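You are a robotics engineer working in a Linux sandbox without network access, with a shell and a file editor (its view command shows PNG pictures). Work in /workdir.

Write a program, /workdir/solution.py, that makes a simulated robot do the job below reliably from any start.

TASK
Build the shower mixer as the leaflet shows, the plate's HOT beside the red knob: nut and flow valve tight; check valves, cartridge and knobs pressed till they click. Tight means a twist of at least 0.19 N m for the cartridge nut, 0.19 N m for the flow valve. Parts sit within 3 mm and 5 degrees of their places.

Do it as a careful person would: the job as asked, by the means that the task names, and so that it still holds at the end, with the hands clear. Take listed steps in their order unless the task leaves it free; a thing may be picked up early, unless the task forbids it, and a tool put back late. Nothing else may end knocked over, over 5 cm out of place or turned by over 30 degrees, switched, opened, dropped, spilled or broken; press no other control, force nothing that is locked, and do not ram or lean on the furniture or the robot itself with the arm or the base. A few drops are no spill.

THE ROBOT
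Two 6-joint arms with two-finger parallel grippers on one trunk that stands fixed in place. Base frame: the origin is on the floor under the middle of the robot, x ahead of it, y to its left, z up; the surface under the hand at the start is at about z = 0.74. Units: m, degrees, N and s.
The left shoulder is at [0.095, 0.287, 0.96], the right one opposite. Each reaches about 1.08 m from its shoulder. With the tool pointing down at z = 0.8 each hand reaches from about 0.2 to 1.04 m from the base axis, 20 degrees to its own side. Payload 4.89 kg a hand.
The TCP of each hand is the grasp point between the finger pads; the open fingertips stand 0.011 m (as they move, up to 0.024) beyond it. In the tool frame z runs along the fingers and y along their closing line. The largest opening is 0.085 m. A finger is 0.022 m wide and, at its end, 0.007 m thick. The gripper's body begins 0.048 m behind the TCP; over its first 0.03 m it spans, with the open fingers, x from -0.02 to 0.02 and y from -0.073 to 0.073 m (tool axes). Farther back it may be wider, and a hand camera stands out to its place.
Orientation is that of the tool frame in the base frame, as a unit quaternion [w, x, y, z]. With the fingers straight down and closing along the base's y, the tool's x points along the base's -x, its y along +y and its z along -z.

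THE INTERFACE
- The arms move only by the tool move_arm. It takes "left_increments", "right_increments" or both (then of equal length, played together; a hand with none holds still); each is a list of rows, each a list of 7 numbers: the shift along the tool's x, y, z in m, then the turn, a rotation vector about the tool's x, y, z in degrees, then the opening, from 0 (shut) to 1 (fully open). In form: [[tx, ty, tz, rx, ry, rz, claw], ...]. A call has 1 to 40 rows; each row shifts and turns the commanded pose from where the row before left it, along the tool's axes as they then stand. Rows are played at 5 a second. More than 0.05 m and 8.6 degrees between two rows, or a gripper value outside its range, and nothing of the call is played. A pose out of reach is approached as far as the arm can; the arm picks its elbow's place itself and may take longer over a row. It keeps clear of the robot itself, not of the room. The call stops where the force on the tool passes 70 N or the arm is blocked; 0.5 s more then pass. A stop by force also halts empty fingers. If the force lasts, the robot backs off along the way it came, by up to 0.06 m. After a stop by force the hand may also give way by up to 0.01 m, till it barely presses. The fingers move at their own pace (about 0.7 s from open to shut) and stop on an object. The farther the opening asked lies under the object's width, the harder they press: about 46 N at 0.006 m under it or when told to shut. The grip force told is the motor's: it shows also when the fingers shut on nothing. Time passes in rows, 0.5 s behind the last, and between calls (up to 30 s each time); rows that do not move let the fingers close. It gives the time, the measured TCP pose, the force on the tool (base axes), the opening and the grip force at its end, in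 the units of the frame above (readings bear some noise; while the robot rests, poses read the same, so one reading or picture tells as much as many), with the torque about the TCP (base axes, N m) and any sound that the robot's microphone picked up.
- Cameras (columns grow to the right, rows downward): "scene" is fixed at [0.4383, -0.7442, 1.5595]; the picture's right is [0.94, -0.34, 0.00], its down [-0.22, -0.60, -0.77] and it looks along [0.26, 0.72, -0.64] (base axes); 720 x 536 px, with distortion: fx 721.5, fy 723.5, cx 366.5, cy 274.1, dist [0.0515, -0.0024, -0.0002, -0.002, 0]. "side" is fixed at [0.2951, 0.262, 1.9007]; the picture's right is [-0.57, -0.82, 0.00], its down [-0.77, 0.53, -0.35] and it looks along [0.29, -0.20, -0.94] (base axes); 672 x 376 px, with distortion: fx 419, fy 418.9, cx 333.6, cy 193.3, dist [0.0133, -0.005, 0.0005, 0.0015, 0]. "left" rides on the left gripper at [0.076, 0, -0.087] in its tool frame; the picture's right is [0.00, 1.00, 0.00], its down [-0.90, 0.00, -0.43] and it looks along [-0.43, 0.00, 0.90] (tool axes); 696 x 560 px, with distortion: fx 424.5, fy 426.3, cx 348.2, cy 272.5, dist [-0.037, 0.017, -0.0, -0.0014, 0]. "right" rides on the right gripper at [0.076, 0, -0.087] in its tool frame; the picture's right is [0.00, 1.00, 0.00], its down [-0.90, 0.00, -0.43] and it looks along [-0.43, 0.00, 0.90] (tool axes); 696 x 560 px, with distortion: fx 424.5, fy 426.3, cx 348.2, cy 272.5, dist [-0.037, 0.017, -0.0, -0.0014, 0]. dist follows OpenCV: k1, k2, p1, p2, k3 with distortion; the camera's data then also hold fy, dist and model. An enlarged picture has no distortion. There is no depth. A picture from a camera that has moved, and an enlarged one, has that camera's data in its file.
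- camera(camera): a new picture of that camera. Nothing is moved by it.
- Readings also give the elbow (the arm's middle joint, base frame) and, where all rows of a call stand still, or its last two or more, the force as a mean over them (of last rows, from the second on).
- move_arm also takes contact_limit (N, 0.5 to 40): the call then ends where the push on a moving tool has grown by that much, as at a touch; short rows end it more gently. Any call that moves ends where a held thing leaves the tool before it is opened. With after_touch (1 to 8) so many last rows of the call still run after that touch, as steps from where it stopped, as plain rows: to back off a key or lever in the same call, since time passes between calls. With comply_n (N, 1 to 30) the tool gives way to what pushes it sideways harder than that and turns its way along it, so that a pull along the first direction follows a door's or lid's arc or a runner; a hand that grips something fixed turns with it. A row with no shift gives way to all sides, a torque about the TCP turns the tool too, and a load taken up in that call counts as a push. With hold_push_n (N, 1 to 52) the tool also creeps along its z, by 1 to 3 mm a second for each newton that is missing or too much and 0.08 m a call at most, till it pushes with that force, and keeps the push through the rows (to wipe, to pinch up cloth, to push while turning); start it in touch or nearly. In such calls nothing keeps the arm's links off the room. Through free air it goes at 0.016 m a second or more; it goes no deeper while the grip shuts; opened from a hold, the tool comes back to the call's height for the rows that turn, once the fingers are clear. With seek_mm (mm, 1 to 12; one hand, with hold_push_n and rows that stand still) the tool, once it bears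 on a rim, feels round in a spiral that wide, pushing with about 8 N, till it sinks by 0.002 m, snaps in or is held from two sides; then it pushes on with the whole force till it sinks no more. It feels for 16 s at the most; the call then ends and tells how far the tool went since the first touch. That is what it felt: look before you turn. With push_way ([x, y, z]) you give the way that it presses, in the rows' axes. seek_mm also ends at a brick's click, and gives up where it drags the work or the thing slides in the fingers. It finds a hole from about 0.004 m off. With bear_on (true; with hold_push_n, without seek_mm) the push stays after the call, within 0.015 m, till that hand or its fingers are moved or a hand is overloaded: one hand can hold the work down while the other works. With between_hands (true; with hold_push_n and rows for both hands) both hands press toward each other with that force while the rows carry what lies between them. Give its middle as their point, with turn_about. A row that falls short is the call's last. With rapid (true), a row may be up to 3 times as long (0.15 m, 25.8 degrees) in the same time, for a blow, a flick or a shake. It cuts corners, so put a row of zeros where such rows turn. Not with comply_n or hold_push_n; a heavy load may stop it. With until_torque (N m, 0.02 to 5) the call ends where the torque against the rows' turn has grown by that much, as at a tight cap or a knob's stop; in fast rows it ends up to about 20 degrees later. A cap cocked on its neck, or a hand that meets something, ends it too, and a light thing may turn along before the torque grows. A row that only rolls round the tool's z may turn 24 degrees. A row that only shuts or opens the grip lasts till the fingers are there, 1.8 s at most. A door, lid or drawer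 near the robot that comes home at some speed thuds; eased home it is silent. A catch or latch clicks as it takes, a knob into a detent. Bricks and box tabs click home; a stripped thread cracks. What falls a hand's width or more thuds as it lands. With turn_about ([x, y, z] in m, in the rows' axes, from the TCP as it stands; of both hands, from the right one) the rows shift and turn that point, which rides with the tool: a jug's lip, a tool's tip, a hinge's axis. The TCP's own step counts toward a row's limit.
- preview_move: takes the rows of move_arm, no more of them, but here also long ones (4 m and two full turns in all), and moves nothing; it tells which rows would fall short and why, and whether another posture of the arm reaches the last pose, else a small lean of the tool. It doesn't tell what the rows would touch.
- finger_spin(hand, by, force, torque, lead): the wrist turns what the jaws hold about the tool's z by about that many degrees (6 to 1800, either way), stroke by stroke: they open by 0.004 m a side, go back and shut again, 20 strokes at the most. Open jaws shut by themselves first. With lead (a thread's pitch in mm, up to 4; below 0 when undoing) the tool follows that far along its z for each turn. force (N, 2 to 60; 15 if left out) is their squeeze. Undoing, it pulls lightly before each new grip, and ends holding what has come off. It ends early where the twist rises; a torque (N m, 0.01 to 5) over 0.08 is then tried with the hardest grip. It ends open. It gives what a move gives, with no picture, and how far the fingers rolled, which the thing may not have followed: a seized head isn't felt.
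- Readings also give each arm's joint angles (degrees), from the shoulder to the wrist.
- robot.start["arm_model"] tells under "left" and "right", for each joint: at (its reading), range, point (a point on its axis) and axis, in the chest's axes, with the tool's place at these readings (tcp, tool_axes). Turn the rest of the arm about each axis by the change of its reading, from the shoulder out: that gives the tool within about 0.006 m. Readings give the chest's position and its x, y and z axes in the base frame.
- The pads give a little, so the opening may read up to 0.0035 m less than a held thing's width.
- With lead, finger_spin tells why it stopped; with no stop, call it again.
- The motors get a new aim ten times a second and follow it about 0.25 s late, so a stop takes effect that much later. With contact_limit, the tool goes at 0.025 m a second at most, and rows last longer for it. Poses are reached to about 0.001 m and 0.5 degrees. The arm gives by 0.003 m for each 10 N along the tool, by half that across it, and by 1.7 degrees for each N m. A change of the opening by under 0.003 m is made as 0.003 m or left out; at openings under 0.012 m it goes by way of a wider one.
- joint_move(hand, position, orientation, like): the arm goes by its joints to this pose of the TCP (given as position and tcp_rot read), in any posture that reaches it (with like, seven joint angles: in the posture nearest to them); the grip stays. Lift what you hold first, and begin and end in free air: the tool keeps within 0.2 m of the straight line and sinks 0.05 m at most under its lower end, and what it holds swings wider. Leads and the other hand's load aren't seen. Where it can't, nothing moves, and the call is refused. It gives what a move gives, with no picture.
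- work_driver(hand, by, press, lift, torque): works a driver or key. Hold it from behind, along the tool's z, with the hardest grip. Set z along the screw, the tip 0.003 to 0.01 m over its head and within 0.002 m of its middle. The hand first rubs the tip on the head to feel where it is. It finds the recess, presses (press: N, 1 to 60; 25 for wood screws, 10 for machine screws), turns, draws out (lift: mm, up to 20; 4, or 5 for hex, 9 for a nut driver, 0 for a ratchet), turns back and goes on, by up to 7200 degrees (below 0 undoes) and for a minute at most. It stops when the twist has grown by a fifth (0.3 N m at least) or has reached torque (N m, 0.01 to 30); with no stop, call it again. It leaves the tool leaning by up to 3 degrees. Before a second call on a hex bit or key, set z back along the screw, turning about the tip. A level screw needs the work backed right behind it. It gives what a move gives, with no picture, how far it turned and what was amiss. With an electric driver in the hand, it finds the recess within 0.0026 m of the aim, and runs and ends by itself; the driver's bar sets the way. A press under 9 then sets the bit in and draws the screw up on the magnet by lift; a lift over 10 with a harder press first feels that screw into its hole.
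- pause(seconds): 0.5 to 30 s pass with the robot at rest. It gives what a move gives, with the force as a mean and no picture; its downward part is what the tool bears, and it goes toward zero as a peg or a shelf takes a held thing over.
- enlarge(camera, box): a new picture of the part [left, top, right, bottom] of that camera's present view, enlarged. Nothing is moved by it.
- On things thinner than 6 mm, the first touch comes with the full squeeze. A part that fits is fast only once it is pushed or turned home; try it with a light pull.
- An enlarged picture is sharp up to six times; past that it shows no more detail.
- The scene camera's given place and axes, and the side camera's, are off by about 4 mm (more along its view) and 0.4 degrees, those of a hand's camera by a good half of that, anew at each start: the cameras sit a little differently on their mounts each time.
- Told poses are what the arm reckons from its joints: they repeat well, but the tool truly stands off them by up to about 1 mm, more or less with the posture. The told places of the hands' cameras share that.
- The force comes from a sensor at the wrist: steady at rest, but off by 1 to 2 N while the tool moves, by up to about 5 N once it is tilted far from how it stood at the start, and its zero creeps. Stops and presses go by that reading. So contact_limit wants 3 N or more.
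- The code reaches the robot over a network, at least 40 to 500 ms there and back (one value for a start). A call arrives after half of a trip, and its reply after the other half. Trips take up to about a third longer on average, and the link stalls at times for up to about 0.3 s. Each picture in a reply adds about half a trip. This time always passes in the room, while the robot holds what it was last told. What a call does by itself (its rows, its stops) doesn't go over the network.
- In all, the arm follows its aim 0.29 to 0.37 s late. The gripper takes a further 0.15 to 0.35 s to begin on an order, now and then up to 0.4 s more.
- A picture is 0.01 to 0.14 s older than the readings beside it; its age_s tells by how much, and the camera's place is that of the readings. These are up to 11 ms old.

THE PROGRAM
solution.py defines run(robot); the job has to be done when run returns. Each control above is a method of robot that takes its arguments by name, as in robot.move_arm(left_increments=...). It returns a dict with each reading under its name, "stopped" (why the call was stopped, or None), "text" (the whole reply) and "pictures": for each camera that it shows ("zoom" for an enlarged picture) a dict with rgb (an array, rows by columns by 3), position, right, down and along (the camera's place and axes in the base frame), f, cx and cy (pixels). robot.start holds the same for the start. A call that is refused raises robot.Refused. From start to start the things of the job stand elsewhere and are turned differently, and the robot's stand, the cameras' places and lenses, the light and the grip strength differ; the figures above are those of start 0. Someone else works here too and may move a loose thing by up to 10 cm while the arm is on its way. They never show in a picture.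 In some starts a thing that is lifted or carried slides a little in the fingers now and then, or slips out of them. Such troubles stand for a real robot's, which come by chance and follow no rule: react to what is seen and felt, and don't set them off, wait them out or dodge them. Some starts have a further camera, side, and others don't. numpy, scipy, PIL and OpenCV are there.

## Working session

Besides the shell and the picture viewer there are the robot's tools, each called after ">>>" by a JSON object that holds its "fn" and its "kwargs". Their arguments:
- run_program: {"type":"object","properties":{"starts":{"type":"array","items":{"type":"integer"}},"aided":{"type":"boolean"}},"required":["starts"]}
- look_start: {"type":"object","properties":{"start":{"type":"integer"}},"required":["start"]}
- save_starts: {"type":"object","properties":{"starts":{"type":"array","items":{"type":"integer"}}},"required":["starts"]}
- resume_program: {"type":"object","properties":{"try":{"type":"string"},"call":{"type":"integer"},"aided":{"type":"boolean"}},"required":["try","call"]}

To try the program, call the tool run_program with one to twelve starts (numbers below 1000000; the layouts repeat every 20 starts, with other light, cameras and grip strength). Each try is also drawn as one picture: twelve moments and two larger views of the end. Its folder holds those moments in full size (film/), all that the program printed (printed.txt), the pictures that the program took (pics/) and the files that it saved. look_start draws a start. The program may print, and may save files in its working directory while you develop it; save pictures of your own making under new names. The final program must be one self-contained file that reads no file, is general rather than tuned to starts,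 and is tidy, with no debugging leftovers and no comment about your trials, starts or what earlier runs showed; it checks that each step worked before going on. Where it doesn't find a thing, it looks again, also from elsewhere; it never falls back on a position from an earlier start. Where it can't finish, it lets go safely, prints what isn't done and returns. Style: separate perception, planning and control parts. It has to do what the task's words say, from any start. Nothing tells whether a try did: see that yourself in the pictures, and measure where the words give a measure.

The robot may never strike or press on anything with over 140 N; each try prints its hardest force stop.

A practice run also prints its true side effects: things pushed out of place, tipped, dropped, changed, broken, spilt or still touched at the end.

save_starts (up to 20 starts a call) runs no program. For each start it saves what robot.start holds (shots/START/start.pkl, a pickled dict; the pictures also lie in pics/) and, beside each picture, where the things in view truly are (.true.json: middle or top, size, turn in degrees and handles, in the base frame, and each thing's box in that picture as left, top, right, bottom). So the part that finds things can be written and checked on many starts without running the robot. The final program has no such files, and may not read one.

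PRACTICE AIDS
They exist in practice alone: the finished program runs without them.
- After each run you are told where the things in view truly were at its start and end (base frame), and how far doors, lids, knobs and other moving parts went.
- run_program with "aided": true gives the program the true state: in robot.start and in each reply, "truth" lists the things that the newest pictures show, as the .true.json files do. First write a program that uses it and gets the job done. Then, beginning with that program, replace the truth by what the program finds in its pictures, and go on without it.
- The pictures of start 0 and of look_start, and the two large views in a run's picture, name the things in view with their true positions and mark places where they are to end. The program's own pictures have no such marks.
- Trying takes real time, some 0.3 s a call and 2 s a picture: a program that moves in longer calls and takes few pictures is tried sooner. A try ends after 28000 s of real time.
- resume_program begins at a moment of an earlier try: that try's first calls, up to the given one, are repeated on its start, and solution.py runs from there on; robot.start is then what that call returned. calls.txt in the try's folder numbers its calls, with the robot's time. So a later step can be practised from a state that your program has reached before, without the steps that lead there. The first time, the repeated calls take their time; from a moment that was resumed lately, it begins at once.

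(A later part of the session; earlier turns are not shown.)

View /workdir/tmp/m.png

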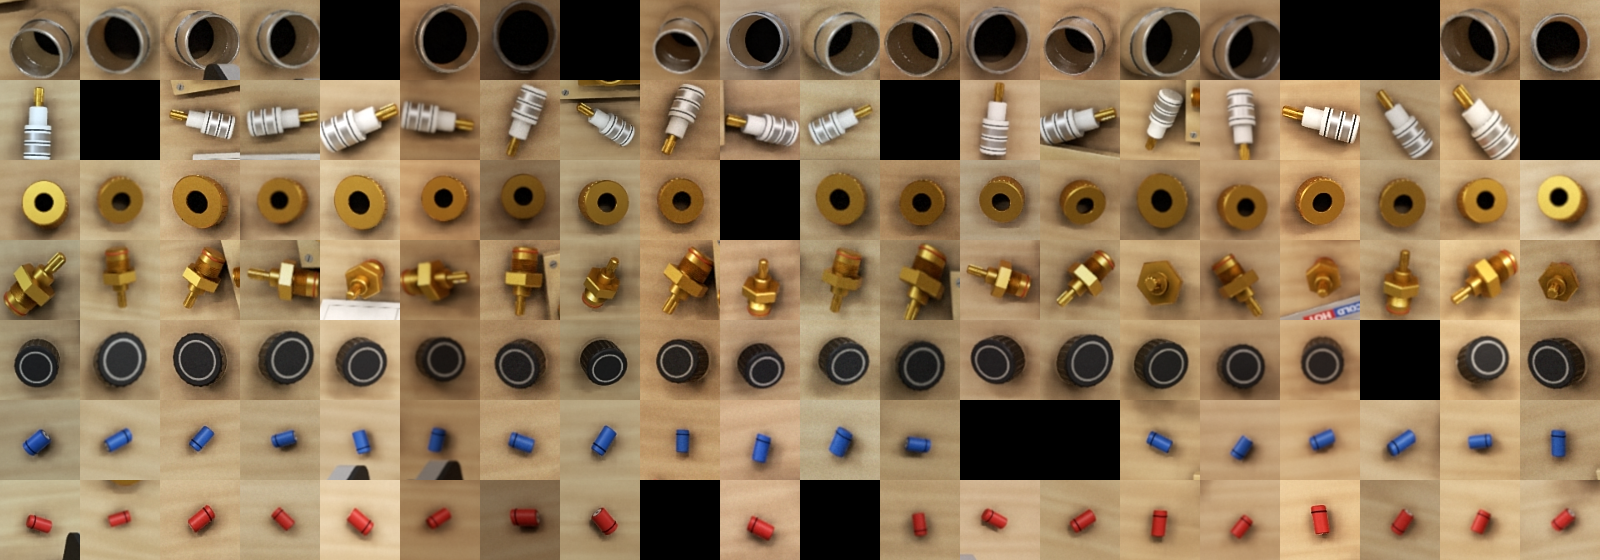

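```bash
cd /workdir; ls; ls src exp runs | head -100; cat src/a_geometry.py; cat src/b_shapes.py
```

```text
__pycache__
exp
mk.sh
pics
runs
shots
show.sh
solution.py
src
start0
tmp
tools_montage.py
exp:
base0.py
base1.py
base2.py
base3.py
c1.py
e1.py
e10.py
e2.py
e3.py
e4.py
e5.py
e6.py
e7.py
e8.py
e9.py
fit0.py
lib.py
m_body.py
m_body2.py
m_parts.py
meas.py
s1.py
s2.py
t1.py
truth.py
xbody.pkl

runs:
002_start0
003_start0
004_start0
005_start0
006_start0
007_start0
008_start0
009_start0
010_start0
011_start0
012_start0
012_start1
012_start10
012_start11
012_start2
012_start3
012_start4
012_start5
012_start6
012_start7
012_start8
012_start9
013_start12
013_start13
013_start14
013_start15
013_start16
013_start17
013_start18
013_start19

src:
a_geometry.py
b_shapes.py
c_vision.py
import cv2
import numpy as np
from scipy.spatial.transform import Rotation

# ======================================================================================
# Geometry
# ======================================================================================

MM = 1e-3
EX, EY, EZ = np.eye(3)
TOOL_DOWN = np.diag([-1.0, 1.0, -1.0])


def unit(v):
    v = np.asarray(v, float)
    return v / np.maximum(np.linalg.norm(v, axis=-1, keepdims=True), 1e-12)


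def turn(axis, degrees):
    return Rotation.from_rotvec(unit(axis) * np.radians(degrees)).as_matrix()


def rotvec(R):
    return Rotation.from_matrix(R).as_rotvec()


def heading(degrees):
    return np.array([np.cos(np.radians(degrees)), np.sin(np.radians(degrees)), 0.0])


def bearing(v):
    return np.degrees(np.arctan2(v[1], v[0]))


def angle_between(a, b):
    return np.degrees(np.arccos(np.clip(unit(a) @ unit(b), -1.0, 1.0)))


def shortest_turn(a, b):
    """The smallest rotation that takes direction a to direction b."""
    axis = np.cross(unit(a), unit(b))
    if np.linalg.norm(axis) < 1e-9:
        axis = np.cross(a, EX if abs(unit(a)[0]) < 0.9 else EY)
    return turn(axis, angle_between(a, b))


class Pose:
    """A rigid placement: rotation R and position p."""

    def __init__(self, p=(0.0, 0.0, 0.0), R=np.eye(3)):
        self.p = np.array(p, float)
        self.R = np.array(R, float)

    def __matmul__(self, other):
        return Pose(self.R @ other.p + self.p, self.R @ other.R)

    def inverse(self):
        return Pose(-self.R.T @ self.p, self.R.T)

    def apply(self, points):
        return np.asarray(points) @ self.R.T + self.p

    def local(self, points):
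        return (np.asarray(points) - self.p) @ self.R

    def shifted(self, by):
        return Pose(self.p + by, self.R)

    def turned(self, R, about):
        return Pose(R @ (self.p - about) + about, R @ self.R)

    def twisted(self, twist, about):
        """Shifted by twist[:3] and turned by the rotation vector twist[3:] about a point."""
        return self.turned(Rotation.from_rotvec(twist[3:]).as_matrix(), about).shifted(twist[:3])

    @property
    def axis(self):
        return self.R[:, 2]


def orthonormal(M):
    u, _, vt = np.linalg.svd(M)
    return u @ vt

# ======================================================================================
# Shapes of the things (sizes in mm; z along a part's axis, from its foot)
# ======================================================================================


class Shape:
    """Turned sections and boxes, with the circles, cylinder walls and lines that show as edges."""

    SPACING = 1.1
    SIGHT_STEPS = np.r_[np.arange(0.6, 8, 0.6), np.arange(8, 90, 2.0)]

    def __init__(self, middle, sections=(), boxes=(), circles=(), walls=(), lines=()):
        self.middle = np.array([0, 0, middle]) * MM
        self.boxes = np.array(boxes, float).reshape(-1, 2, 3)
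        self.walls = walls
        self.sections = []
        for x, y, outline in sections:
            table = np.zeros((1200, 400), np.uint8)
            cv2.fillPoly(table, [np.round(np.array(outline) * 10 + [0, 10]).astype(np.int32)], 1)
            self.sections.append((x, y, cv2.erode(table, np.ones((5, 5), np.uint8)) > 0))
        points, tangents = [], []
        for x, y, radius, height in circles:
            a = np.linspace(0, 2 * np.pi, int(2 * np.pi * radius / self.SPACING), endpoint=False)
            points.append(np.c_[x + radius * np.cos(a), y + radius * np.sin(a), 0 * a + height])
            tangents.append(np.c_[-np.sin(a), np.cos(a), 0 * a])
        for start, end in np.array(lines, float).reshape(-1, 2, 3):
            points.append(self._between(start, end))
            tangents.append(np.tile(unit(end - start), (len(points[-1]), 1)))
        self.points, self.tangents = np.vstack(points), np.vstack(tangents)

    def _between(self, start, end):
        count = int(np.clip(np.linalg.norm(end - start) / (0.7 * self.SPACING), 2, 40))
        return start + ((np.arange(count) + 0.5) / count)[:, None] * (end - start)

    def edges(self, eye):
        """Points and tangents of the edges seen from the eye, in the shape's frame (m)."""
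        points, tangents = [self.points], [self.tangents]
        for x, y, radius, low, high in self.walls:
            way = eye[:2] / MM - [x, y]
            if np.linalg.norm(way) > 1.5 * radius:
                aside = np.degrees(np.arccos(radius / np.linalg.norm(way)))
                for side in (aside, -aside):
                    foot = np.array([x, y, 0]) + radius * heading(bearing(way) + side)
                    points.append(self._between(foot + low * EZ, foot + high * EZ))
                    tangents.append(np.tile(EZ, (len(points[-1]), 1)))
        points, tangents = np.vstack(points) * MM, np.vstack(tangents)
        seen = ~self.hides(points, eye)
        return points[seen], tangents[seen]

    def hides(self, points, eye):
        """Whether the shape stands between the points and the eye, all in its own frame (m)."""
        sight = points[:, None] / MM + unit(eye - points)[:, None] * self.SIGHT_STEPS[:, None]
        hidden = np.zeros(len(points), bool)
        for x, y, table in self.sections:
            radius = np.minimum(np.hypot(sight[..., 0] - x, sight[..., 1] - y) * 10 + 0.5, table.shape[1] - 1)
            height = np.clip(sight[..., 2] * 10 + 10.5, 0, table.shape[0] - 1)
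            hidden |= table[height.astype(int), radius.astype(int)].any(1)
        for low, high in self.boxes:
            hidden |= box_hides(points / MM, eye / MM, low + 0.25, high - 0.25)
        return hidden


SOCKET_X, SOCKET_TOP = 17.0, 50.0
BORE_Y, BORE_TOP = 48.0, 70.0


def body_shape():
    """The mixer's body on its board: x from the blue socket to the red, y toward the cartridge's bore."""
    sections, circles, walls = [], [], []
    for side in (-1, 1):
        x, y = side * SOCKET_X, side * BORE_Y
        sections += [(x, 0, [(7.3, 40), (7.3, 48.8), (8.5, 50), (10.75, 50), (10.75, 40)]),
                     (0, y, [(13.4, 40), (13.4, 68.5), (14.7, 70), (17.4, 70), (17.4, 47.5), (21.2, 47.5),
                             (22.6, 46.2), (22.6, 40)])]
        circles += [(x, 0, 10.75, 50), (x, 0, 8.5, 50), (x, 0, 10.75, 44.9), (0, y, 13.4, 68.5),
                    (0, y, 22.6, 46.2), (0, y, 22.6, 40), (side * 49, 95, 4, 18.3), (side * 49, -95, 4, 18.3)]
        walls += [(x, 0, 10.75, 45, 50), (0, y, 22.6, 40, 46)]
    boxes = [((-30, -78, 18), (30, 78, 40)), ((-55, -10, 18), (55, 10, 40)), ((-10, -95, 18), (10, 0, 40))]
    return Shape(45, sections, boxes, circles, walls)


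BODY = body_shape()


def turned_shape(outline, circles, walls, lines=()):
    height = max(h for _, h in outline)
    return Shape(height / 2, [(0, 0, outline)], (), [(0, 0, *c) for c in circles], [(0, 0, *w) for w in walls], lines)


def hexagon_lines():
    lines = []
    for angle in range(0, 360, 60):
        a, b = heading(angle), heading(angle + 60)
        lines += [(r * a + h * EZ, r * b + h * EZ) for r, h in ((20, 24), (20, 34.8), (18.8, 36))]
        lines.append((20 * a + 24 * EZ, 20 * a + 34.8 * EZ))
    return lines


def plate_shape():
    """The cover plate, in the body's axes: its labels lie at -x, COLD and HOT at +y."""
    sections, circles, lines = [], [], []
    for side in (-1, 1):
        y = side * BORE_Y
        sections.append((0, y, [(26.05, 3), (26.05, 14), (28.3, 14), (29.4, 13), (29.4, 3)]))
        circles += [(0, y, 26.1, 13.7), (0, y, 28.3, 14), (0, y, 29.4, 13), (0, y, 29.4, 3)]
        lines += [((side * 55, -94, 3), (side * 55, 94, 3)), ((-54, side * 94.7, 3), (54, side * 94.7, 3))]
        lines += [((x, side * 10, 3), (x, side * 86, 3)) for x in (-48, -35)]
        lines += [((-48, side * y, 3), (-35, side * y, 3)) for y in (10, 86)]
    return Shape(3, sections, (), circles, (), lines)


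STEM = [(4.4, 5), (4.9, 5), (4.9, 18.8), (3.4, 20), (0, 20)]

CHECK_VALVE = turned_shape(
    [(0, 0), (5.7, 0), (6.7, 1), (6.7, 22.2), (5.9, 23), (0, 23)],
    [(5.7, 0), (6.7, 1), (6.7, 4.3), (6.7, 5.7), (6.7, 22.2), (5.9, 23), (4.2, 23.2), (1.5, 23.35)],
    [(6.7, 1, 4), (6.7, 6, 22)])
CARTRIDGE = turned_shape(
    [(0, 0), (12, 0), (13, 1.2), (13, 33.4), (12.4, 34), (9, 34), (9, 51), (8, 52), (4.4, 52)]
    + [(r, 52 + h) for r, h in STEM],
    [(12, 0), (9, 34), (9, 51), (8, 52), (4.4, 52), (3.4, 72)]
    + [(13.03, h) for h in (1.2, 3.75, 5.25, 7, 14, 15.75, 17.25, 19, 26, 28.25, 29.75, 33.4)],
    [(13.05, 6, 15), (13.05, 18, 27), (9, 35, 51), (4.4, 52.5, 56.5), (4.95, 58, 70)])
FLOW_VALVE = turned_shape(
    [(0, 0), (11.2, 0), (12.2, 1), (12.2, 11), (12.9, 11), (12.9, 24), (17.3, 24), (17.3, 35), (16.3, 36), (9, 36),
     (9, 45), (8, 46), (4.4, 46)] + [(r, 46 + h) for r, h in STEM],
    [(11.2, 0), (12.2, 1), (12.2, 2.95), (12.2, 5.05), (12.4, 11), (9, 36), (9, 45), (8, 46), (4.4, 46), (3.4, 66)],
    [(12.2, 5.5, 11), (12.9, 12, 24), (9, 36, 45), (4.4, 46.5, 50.5), (4.95, 52, 64)], hexagon_lines())
NUT = turned_shape(
    [(18, 0), (22, 0), (22.5, 0.5), (22.5, 20.75), (21.3, 22), (9.7, 22), (9.7, 19), (18, 19)],
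    [(22.3, 0.5), (22.5, 20.75), (21.3, 22), (9.7, 21.7)], [(22.45, 2, 19)])
SLEEVE = turned_shape(
    [(23.2, 0), (28, 0), (28, 33.5), (25.65, 34), (25.65, 57), (24.7, 58), (23.2, 58)],
    [(28, 0.2), (28, 33.55), (25.65, 34.1), (25.65, 57), (24.7, 58), (23.2, 57.7), (23.2, 0.2)],
    [(28, 2, 33), (25.65, 35, 57)])
KNOB = turned_shape(
    [(0, 0), (22, 0), (22, 7.6), (21.4, 7.6), (21.4, 32.1), (19.85, 33.65), (0, 33.65)],
    [(22, 0), (22, 7.6), (21.4, 32.1), (19.85, 33.65), (16.1, 34), (14.5, 34)], [(22, 0, 7.6), (22, 10, 30)])
PLATE = plate_shape()
```

```bash
cd /workdir; cat src/c_vision.py; cat exp/base1.py exp/base2.py exp/base3.py
```

```text
# ======================================================================================
# Perception: pictures and the fitting of shapes to their edges
# ======================================================================================


class View:
    """One picture with its camera, corrected by the camera's calibrated mounting error."""

    def __init__(self, picture, correction=Pose(), occluders=()):
        self.rgb = np.asarray(picture["rgb"])
        axes = np.array([picture["right"], picture["down"], picture["along"]], float).T
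        self.told = Pose(picture["position"], orthonormal(axes))
        self.pose = self.told @ correction
        self.focal = np.array([picture["f"], picture.get("fy", picture["f"])], float)
        self.centre = np.array([picture["cx"], picture["cy"]], float)
        self.dist = np.array(picture.get("dist", np.zeros(5)), float)
        self.size = np.array(self.rgb.shape[1::-1])
        self.occluders = list(occluders)
        self.smooth = cv2.GaussianBlur(self.rgb.astype(np.float32), (0, 0), 0.8)

    def project(self, points, pose=None):
        q = (pose or self.pose).local(points)
        x, y = np.moveaxis(q[..., :2] / np.maximum(q[..., 2:], 1e-3), -1, 0)
        k1, k2, p1, p2, k3 = self.dist
        r2 = np.minimum(x * x + y * y, 2.0)
        k = 1 + r2 * (k1 + r2 * (k2 + r2 * k3))
        bent = [x * k + 2 * p1 * x * y + p2 * (r2 + 2 * x * x),
                y * k + p1 * (r2 + 2 * y * y) + 2 * p2 * x * y]
        return np.stack(bent, -1) * self.focal + self.centre

    def rays(self, pixels):
        plain = (np.asarray(pixels, float).reshape(-1, 1, 2) - self.centre) / self.focal
        xy = cv2.undistortPoints(plain, np.eye(3), self.dist)[:, 0]
        return np.c_[xy, np.ones(len(xy))] @ self.pose.R.T

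    def on_level(self, pixels, z):
        """Where the rays through the pixels meet the level plane at height z."""
        rays = self.rays(pixels)
        return self.pose.p + rays * (z - self.pose.p[2]) / np.minimum(rays[:, 2:], -1e-3)

    def pixels_per_metre(self, point):
        return self.focal[0] / max(self.pose.local(point)[2], 0.02)

    def sees(self, points, margin=3):
        uv = self.project(points)
        seen = ((uv >= margin) & (uv < self.size - margin)).all(-1)
        for pose, half in self.occluders:
            seen &= ~box_hides(pose.local(points), pose.local(self.pose.p), -half, half)
        return seen


def box_hides(points, eye, low, high):
    """Whether the sight lines from the points to the eye pass through an axis-aligned box."""
    way = eye - points
    way = np.where(np.abs(way) < 1e-9, 1e-9, way)
    a, b = (low - points) / way, (high - points) / way
    enter, leave = np.minimum(a, b).max(-1), np.maximum(a, b).min(-1)
    return (enter < leave) & (leave > 0) & (enter < 1)


class EdgeSamples:
    """Points on the edges of a posed shape that a view should show, and how they move with the pose."""

    def __init__(self, view, shape, pose, freedoms, others=()):
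        points, tangents = shape.edges(pose.local(view.pose.p))
        points, tangents = pose.apply(points), tangents @ pose.R.T
        seen = view.sees(points)
        for other, other_pose in others:
            seen &= ~other.hides(other_pose.local(points), other_pose.local(view.pose.p))
        points, tangents = points[seen], tangents[seen]
        self.count = len(points)
        self.uv = view.project(points)
        self.along = unit(view.project(points + 1e-4 * tangents) - self.uv)
        self.across = np.c_[self.along[:, 1], -self.along[:, 0]]
        arms = points - pose.apply(shape.middle)
        moved = [view.project(points + 0.01 * (f[:3] + np.cross(f[3:], arms))) for f in freedoms]
        self.flow = (np.stack(moved, -1) - self.uv[..., None]) / 0.01
        self.jacobian = np.einsum("nd,ndk->nk", self.across, self.flow)


def edge_maps(view, scale, low, high, directions=12):
    """For a shrunk crop of the picture, how clearly each pixel is an edge across each direction."""
    crop = view.rgb[low[1]:high[1], low[0]:high[0]].astype(np.float32)
    size = np.maximum(np.round((high - low) * scale).astype(int), 4)
    small = cv2.GaussianBlur(cv2.resize(crop, tuple(size), interpolation=cv2.INTER_AREA), (0, 0), 0.6)
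    gx = cv2.Scharr(small, cv2.CV_32F, 1, 0, scale=1 / 32)
    gy = cv2.Scharr(small, cv2.CV_32F, 0, 1, scale=1 / 32)
    xx, xy, yy = ((a * b).sum(-1)[..., None] for a, b in ((gx, gx), (gx, gy), (gy, gy)))
    angles = np.arange(directions, dtype=np.float32) * np.float32(np.pi / directions)
    c, s = np.cos(angles), np.sin(angles)
    slope = np.sqrt(np.maximum(xx * c * c + 2 * xy * c * s + yy * s * s, 0))
    clear = np.maximum(slope - np.roll(slope, directions // 2, -1), 0) / (slope + 12)
    return cv2.GaussianBlur(clear, (0, 0), 0.6), size / (high - low)


def search_edges(view, samples, spread, offset, random):
    """Cross-entropy search for the pose step that lays most samples on edges, within about spread px."""
    pick = random.permutation(samples.count)[:350]
    uv, flow, across = samples.uv[pick], samples.flow[pick], samples.across[pick]
    low = np.clip(uv.min(0) - 3 * spread, 0, view.size - 8).astype(int)
    high = np.clip(uv.max(0) + 3 * spread, low + 8, view.size).astype(int)
    maps, scale = edge_maps(view, min(1.0, 2.5 / spread), low, high)
    bins = np.round(np.arctan2(across[:, 1], across[:, 0]) / np.pi * maps.shape[2]).astype(int) % maps.shape[2]
    free = flow.shape[2]
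    cov = np.linalg.inv(samples.jacobian.T @ samples.jacobian / samples.count / spread ** 2 + np.eye(free))
    mean = np.zeros(free)
    for tries in (250 * free, 300, 300, 300):
        steps = random.multivariate_normal(mean, cov, tries)
        steps[0] = mean
        at = ((uv + np.tensordot(steps, flow, (1, 2)) - low + 0.5) * scale).astype(int)
        columns, rows = np.clip(at[..., 0], 0, maps.shape[1] - 1), np.clip(at[..., 1], 0, maps.shape[0] - 1)
        score = maps[rows, columns, bins].mean(1) - 0.003 * ((offset + steps) ** 2).sum(1)
        best = steps[np.argsort(-score)[:16]]
        mean = best[0]
        cov = 0.8 * (best - mean).T @ (best - mean) / len(best) + 0.08 * cov
    return mean


def nearest_edges(view, samples, spread):
    """Distance (px) from each sample to the clearest edge near it, and that edge's clearness."""
    reach = np.ceil(2.5 * spread) + 2
    s = np.arange(-reach, reach + 0.1, 0.5)
    colours = 0
    for aside in (-1.5, 0.0, 1.5):
        at = samples.uv[:, None] + samples.across[:, None] * s[:, None] + aside * samples.along[:, None]
        colours += cv2.remap(view.smooth, at.astype(np.float32), None, cv2.INTER_CUBIC,
                             borderMode=cv2.BORDER_REPLICATE) / 3
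    slope = np.linalg.norm(colours[:, 2:] - colours[:, :-2], axis=-1)
    before, at, after, s = slope[:, :-2], slope[:, 1:-1], slope[:, 2:], s[2:-2]
    clear = np.where((at >= before) & (at > after), at ** 2 / (at ** 2 + 50), 0)
    row, k = np.arange(len(at)), (clear * np.exp(-0.5 * (s / spread) ** 2)).argmax(1)
    bend = np.minimum(before[row, k] - 2 * at[row, k] + after[row, k], -1e-6)
    return s[k] + np.clip(0.25 * (before[row, k] - after[row, k]) / bend, -0.5, 0.5), clear[row, k]


def fit_shape(view, shape, pose, freedoms, others=()):
    """Move a shape along its freedoms (twists of the size of their uncertainty) onto the picture's edges.

    Returns the pose and the share of the shape's edges that the picture confirms.
    """
    freedoms = np.array(freedoms, float)
    random = np.random.default_rng(0)
    offset = np.zeros(len(freedoms))
    samples = EdgeSamples(view, shape, pose, freedoms, others)
    if samples.count < 25:
        return pose, 0.0
    fine = max(1.0, 0.12 * MM * view.pixels_per_metre(pose.apply(shape.middle)))
    spread = np.sqrt((samples.jacobian ** 2).sum(1).mean())
    coarse = spread / 2.0 ** np.arange(8)
    stages = [(True, s) for s in coarse[coarse > 1.3 * fine]] + [(False, k * fine) for k in (2, 1.4, 1, 1)]
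    for searching, spread in stages:
        if searching:
            step = search_edges(view, samples, spread, offset, random)
        else:
            gaps, clear = nearest_edges(view, samples, spread)
            step = np.zeros(len(freedoms))
            for _ in range(5):
                weight = clear / (1 + ((gaps - samples.jacobian @ step) / (0.8 * spread)) ** 2) ** 2
                weighted = samples.jacobian.T * weight
                prior = 2 * fine ** 2
                step = np.linalg.solve(weighted @ samples.jacobian + prior * np.eye(len(step)),
                                       weighted @ gaps - prior * offset)
        offset += step
        pose = pose.twisted(step @ freedoms, pose.apply(shape.middle))
        samples = EdgeSamples(view, shape, pose, freedoms, others)
        if samples.count < 25:
            return pose, 0.0
    gaps, clear = nearest_edges(view, samples, fine)
    return pose, float(np.mean(clear * np.exp(-0.5 * (gaps / fine) ** 2)))


def shifts(size, *directions):
    return [np.r_[size * unit(d), 0, 0, 0] for d in directions]


def turns(degrees, *axes):
    return [np.r_[0, 0, 0, np.radians(degrees) * unit(a)] for a in axes]

import pickle, time
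from scipy.optimize import least_squares
np.set_printoptions(precision=2,suppress=True,linewidth=200)
CAMERA_AT=np.array([0.076,0,-0.087]); CAMERA_WAY=unit([-0.43,0,0.9028])
def look_pose(target,dist,yaw,pitch):
    R=turn(EZ,yaw)@turn(EY,25.47-pitch)@TOOL_DOWN
    return Pose(np.array(target)-dist*(R@CAMERA_WAY)-R@CAMERA_AT,R)
def down(p,yaw=0,tilt=0): return Pose(p,turn(EZ,yaw)@turn(EY,-tilt)@TOOL_DOWN)
class XArm:
    def __init__(s,robot,side,shared):
        s.r=robot;s.side=side;s.sh=shared;s.claw=min(1,s.sh['last'][side+'_width']/0.085);s.fix=Pose()
        if s.sh['last'][side+'_finger_force']>5: s.claw=0.
    def get(s,k): return s.sh['last'][s.side+'_'+k]
    @property
    def pose(s):
        q=s.get('tcp_rot'); return Pose(s.get('position'),Rotation.from_quat(list(q[1:])+[q[0]]).as_matrix())
    def rows(s,wps,step=0.045,ang=8.):
        a=s.pose;rows=[]
        for b in wps:
            rv=rotvec(a.R.T@b.R); n=max(1,int(np.ceil(max(np.linalg.norm(b.p-a.p)/step,np.degrees(np.linalg.norm(rv))/ang))))
            R=a.R;d=(b.p-a.p)/n
            for i in range(n):
                rows.append([float(v) for v in [*(R.T@d),*np.degrees(rv/n),s.claw]]); R=R@Rotation.from_rotvec(rv/n).as_matrix()
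            a=b
        return rows
    def log(s,tag,r,t0,full=False):
        s.sh['last']=r
        extra=[l for l in r['text'].split('\n') if not l.startswith(('time','left_','right_','chest','left joints','right joints'))]
        print(f"{tag} {s.side} t={r['time']:.1f} real={time.time()-t0:.1f} p={np.array(s.get('position'))*1e3} F={s.get('wrist_force')} T={s.get('torque')} w={s.get('width')*1e3:.1f} g={s.get('finger_force')} stop={r['stopped']} {extra}")
        return r
    def play(s,rows,tag='play',**kw):
        for i in range(0,len(rows),40):
            t=time.time(); r=s.log(tag,s.r.move_arm(**{s.side+'_increments':rows[i:i+40]},**kw),t)
            if r['stopped']: break
        return r
    def go(s,*wps,step=0.045,ang=8.,tag='go',**kw): return s.play(s.rows(wps,step,ang),tag,**kw)
    def still(s,n,tag='still',**kw): return s.play([[0,0,0,0,0,0,float(s.claw)]]*n,tag,**kw)
    def grip(s,w): s.claw=float(np.clip(w/0.085,0,1)); return s.still(1,'grip')
    def call(s,name,**kw): t=time.time(); return s.log(name,getattr(s.r,name)(**kw),t)
    def shot(s,name=None,target=None,size=None,box=None):
        if target is not None:
            T=s.pose; st=s.sh['cam'][s.side]
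            v=View(st); cam=T@s.sh['mount'][s.side]@s.fix; uv=v.project(np.array(target),cam)
            w=max(58,size/2*v.focal[0]/cam.local(np.array(target))[2]/.805); w=min(w,340);h=w*.805
            cx=np.clip(uv[0],w,696-w);cy=np.clip(uv[1],h,560-h); box=[int(cx-w),int(cy-h),int(cx+w),int(cy+h)]
        r=s.r.enlarge(camera=s.side,box=box) if box else s.r.camera(camera=s.side)
        pic=r['pictures']['zoom' if box else s.side]
        if name:
            pic['tool']=(s.pose.p,s.pose.R);pic['width']=s.get('width');pic['fix']=(s.fix.p,s.fix.R)
            pickle.dump(pic,open(name+'.pkl','wb')); cv2.imwrite(name+'.png',pic['rgb'][:,:,::-1])
        return View(pic,s.fix)
    def calibrate(s,guess,plan):
        views=[];fits=[];yaw0=bearing(guess.R[:,0])
        for k,(yaw,pitch,d) in enumerate(plan):
            s.go(look_pose(guess.apply(BODY.middle),d,yaw0+yaw,pitch)); s.still(1)
            v=s.shot(f'cal_{s.side}{k}',guess.apply(BODY.middle),0.19)
            p,q=fit_shape(v,BODY,guess,shifts(.004,EX,EY,EZ)+turns(2,EZ)+turns(.5,EX,EY)); print('   fit',p.p*1e3,q); views.append(v);fits.append(p)
        K=np.array([[0,48,70],[0,-48,70],[17,0,50],[-17,0,50],[49,95,18],[-49,95,18],[49,-95,18],[-49,-95,18]])*MM
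        def res(x):
            fix=Pose().twisted(x[:6],np.zeros(3)); b=Pose(x[6:9],turn(EZ,x[9]))
            return np.concatenate([(v.project(b.apply(K),v.told@fix)-v.project(p.apply(K))).ravel()/v.pixels_per_metre(b.p)/MM for v,p in zip(views,fits)]+[x[:3]/.01,x[3:6]/.02])
        r=least_squares(res,np.r_[np.zeros(6),guess.p,yaw0],x_scale='jac');x=r.x
        print('CAL',s.side,x[:3]*1e3,np.degrees(x[3:6]),x[6:9]*1e3,x[9],r.fun.std())
        s.fix=Pose().twisted(x[:6],np.zeros(3)); s.body=Pose(x[6:9],turn(EZ,x[9]))
def arms(robot):
    sh={'last':robot.start}; A={h:XArm(robot,h,sh) for h in('left','right')}
    sh['cam']={h:(robot.start['pictures'][h] if h in robot.start.get('pictures',{}) else robot.camera(camera=h)['pictures'][h]) for h in A}
    sh['mount']={h:A[h].pose.inverse()@View(sh['cam'][h]).told for h in A}
    return A['left'],A['right']
def tip(w): return np.interp(w,[0,.014,.030,.045,.056,.07,.085],[.0243,.0246,.0236,.0219,.0199,.0163,.0112])
def finger_boxes(T,w):
    out=[]
    for s in(-1,1):
        out.append((T@Pose([0,s*(w/2+.0068),tip(w)-.019]),np.array([.0118,.0073,.0198])))
        out.append((T@Pose([0,s*(w/2+.02),tip(w)-.06]),np.array([.02,.024,.024])))
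    return out
def setup0(robot):
    L,R=arms(robot)
    R.fix=Pose().twisted(np.r_[np.array([3.73,-0.45,2.66])*MM,np.radians([0.17,-0.16,-0.08])],np.zeros(3)); R.body=Pose(np.array([696.05,122.56,740.7])*MM,turn(EZ,7.685))
    L.fix=Pose().twisted(np.r_[np.array([-3.87,-1.57,-1.74])*MM,np.radians([0.21,-0.06,-0.37])],np.zeros(3)); L.body=Pose(np.array([695.4,122.86,740.02])*MM,turn(EZ,8.01))
    return L,R
def snap(A,name,target,size):
    v=A.shot(name,target,size); v.occluders=finger_boxes(A.pose,A.get('width')+(.001 if A.get('finger_force')>5 else 0)); return v
def dbg(name,v,items):
    im=v.rgb[:,:,::-1].copy()
    for shape,pose in items:
        s=EdgeSamples(v,shape,pose,shifts(1e-3,EX))
        if s.count==0: continue
        fine=max(1.0,0.12*MM*v.pixels_per_metre(pose.apply(shape.middle))); g,c=nearest_edges(v,s,fine)
        for p,rr,ww in zip(s.uv,g,c): cv2.circle(im,tuple(np.round(p*8).astype(int)),9,(0,255,0) if abs(rr)<fine and ww>.3 else (255,0,255),-1,cv2.LINE_AA,3)
    cv2.imwrite(name+'_fit.png',im)
def lying(shape,mid,yaw,tilt=90): return Pose(mid,turn(EZ,yaw)@turn(EY,tilt))@Pose(-shape.middle)
def see(A,name,shape,pose,free,size,others=()):
    v=snap(A,name,pose.apply(shape.middle),size); p,q=fit_shape(v,shape,pose,free,others); dbg(name,v,[(shape,p)])
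    print('  SEE',name,'mid',p.apply(shape.middle)*1e3,'axis',p.axis*57.3,'yaw %.1f'%bearing(p.R[:,0]),'moved',(p.apply(shape.middle)-pose.apply(shape.middle))*1e3,'q %.2f'%q); return p
def exact(A,T,tol=.0003):
    for k in range(4):
        A.go(T,tag='exact')
        if np.linalg.norm(A.pose.p-T.p)<tol: break
def held(A,name,shape,rel,size,hexa=False):
    T=A.pose; p=T@rel
    p=see(A,name,shape,p,shifts(.0015,*T.R.T)+turns(3,p.R[:,0],p.R[:,1])+(turns(5,p.axis) if hexa else []),size)
    rel=T.inverse()@p; print('  HELD foot',rel.p*1e3,'axis',rel.axis*57.3); return rel
def stand(A,name,shape,pose,width,h,lift,spot,yaw2,size,hexa=False):
    yaw=bearing(pose.axis)
    def plan(pose):
        T=down([0,0,0],bearing(pose.axis),-50); c=pose.apply([0,0,h]); c[2]=.74+lift
        return Pose(c-T.R@np.array([-.011,0,tip(width)]),T.R)
    G=plan(pose); A.claw=(width+.014)/.085
    pre=G.shifted(-.07*G.axis)
    A.go(down([pre.p[0],pre.p[1],.95],yaw/2),down(pre.p+[0,0,.05],yaw,-50),pre); A.still(1)
    pose=see(A,name+'_lie',shape,pose,shifts(.003,EX,EY)+turns(5,EZ)+(turns(5,pose.axis) if hexa else []),size)
    G=plan(pose); exact(A,G.shifted(-.02*G.axis),.0005); A.go(G,step=.004,contact_limit=4); A.grip(0); A.still(2)
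    rel=A.pose.inverse()@pose
    A.go(G.shifted(.03*EZ)); rel=held(A,name+'_h1',shape,rel,size,hexa)
    tilt=angle_between(pose.axis,EZ)-50
    A.go(down(G.p+.09*EZ,yaw,-50),down([*spot,.86],yaw2,tilt)); rel=held(A,name+'_h2',shape,rel,size,hexa)
    P=A.pose@rel; T=A.pose.turned(shortest_turn(P.axis,EZ),P.p); T=T.shifted(np.array([*spot,.74])-(T@rel).p)
    A.go(T.shifted(.008*EZ)); A.go(T.shifted(-.003*EZ),step=.0015,contact_limit=3,tag='setdown'); print('  foot',(A.pose@rel).p*1e3)
    P=A.pose@rel
    A.grip(width+.014); A.go(A.pose.shifted(-.06*A.pose.axis+.01*EZ))
    return Pose([*P.p[:2],.74],shortest_turn(P.axis,EZ)@P.R)
def take(A,name,shape,pose,width,h,yaw,size,hexa=False):
    def plan(pose): return down(pose.p+EZ*(h+tip(width)),yaw)
    G=plan(pose); A.claw=min(1,(width+.016)/.085); pre=G.shifted(.075*EZ)
    A.go(Pose([*A.pose.p[:2],max(A.pose.p[2],pre.p[2],.88)],A.pose.R),down([*pre.p[:2],max(pre.p[2],.88)],yaw),pre); A.still(1)
    pose=see(A,name+'_st',shape,pose,shifts(.003,EX,EY)+(turns(15,EZ) if hexa else []),size)
    if hexa: yaw+=(bearing(pose.R[:,0])+30-yaw+30)%60-30
    G=plan(pose); A.go(G.shifted(.02*EZ),step=.004,contact_limit=4); A.go(G,step=.004,contact_limit=4); A.grip(0); A.still(2)
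    rel=A.pose.inverse()@pose; print('  expect foot',rel.p*1e3)
    A.go(G.shifted(.03*EZ)); return held(A,name+'_h3',shape,rel,size,hexa)
def hover(A,name,shape,rel,xy,z,size,hexa=False,yaw=0,others=()):
    T=down([0,0,0],bearing(A.body.R[:,0])+yaw)
    def aim(body,rel,dz):
        P=T@rel; U=T.turned(shortest_turn(P.axis,EZ),P.p); return U.shifted(body.apply(np.array([*xy,z+dz])*MM)-(U@rel).p)
    H=aim(A.body,rel,8); top=max(H.p[2],.74+.085+rel.p[2],.74+.02+z*MM+rel.p[2])
    A.go(Pose([*A.pose.p[:2],top],A.pose.R),Pose([*H.p[:2],top],H.R),H); A.still(1)
    rel=held(A,name+'_h4',shape,rel,size,hexa)
    body=see(A,name+'_body',BODY,A.body,shifts(.001,EX,EY,EZ)+turns(.3,EZ),.2,[(shape,A.pose@rel)]+list(others))
    exact(A,aim(body,rel,2)); print('  foot in body',body.local((A.pose@rel).p)*1e3)
    return rel,body
def depth(A,rel,body): print('  FOOT',body.local((A.pose@rel).p)*1e3)
def press(A,rel,body,forces,n=6):
    for f in forces:
        r=A.still(n,hold_push_n=f,tag=f'push{f}'); depth(A,rel,body)
        if 'heard' in r['text']: return True
def which_way(A,name,shape,mid,yaw,size,tilt=90):
    A.go(Pose([*A.pose.p[:2],.93],A.pose.R),look_pose(mid,.2,0,15)); A.still(1)
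    v=snap(A,name,np.array(mid),size*1.3); best=[]
    for y in (yaw,yaw+180):
        p,q=fit_shape(v,shape,lying(shape,mid,y,tilt),shifts(.003,EX,EY)+turns(6,EZ)); print('  way',y,bearing(p.axis),q); best.append((q,p))
    p=max(best,key=lambda t:t[0])[1]; dbg(name,v,[(shape,p)]); return p
def relocate(A,name,shape,pose,width,h,spot,yaw2,size):
    yaw=(bearing(pose.axis)+90)%180-90; flip=bearing(pose.axis)-yaw
    c=pose.apply([0,0,h]); G=down([c[0],c[1],.742+tip(width)],yaw); A.claw=(width+.016)/.085
    A.go(G.shifted(.09*EZ)); A.go(G.shifted(.02*EZ)); A.go(G,step=.004,contact_limit=4); A.grip(0); A.still(2)
    rel=A.pose.inverse()@pose
    A.go(G.shifted(.06*EZ)); rel=held(A,name+'_r1',shape,rel,size)
    T=down([*spot,G.p[2]],yaw2-flip)
    A.go(T.shifted(.06*EZ),T.shifted(.006*EZ)); A.go(T.shifted(-.002*EZ),step=.0015,contact_limit=3,tag='laydown')
    P=A.pose@rel; A.grip(width+.016); A.go(A.pose.shifted(.075*EZ)); A.still(1)
    P=lying(shape,[*P.apply(shape.middle)[:2],pose.apply(shape.middle)[2]],bearing(P.axis),angle_between(pose.axis,EZ))
    P=see(A,name+'_r2',shape,P,shifts(.003,EX,EY)+turns(5,EZ),size); A.call('pause',seconds=3)
    return see(A,name+'_r3',shape,P,shifts(.003,EX,EY)+turns(5,EZ),size)
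```

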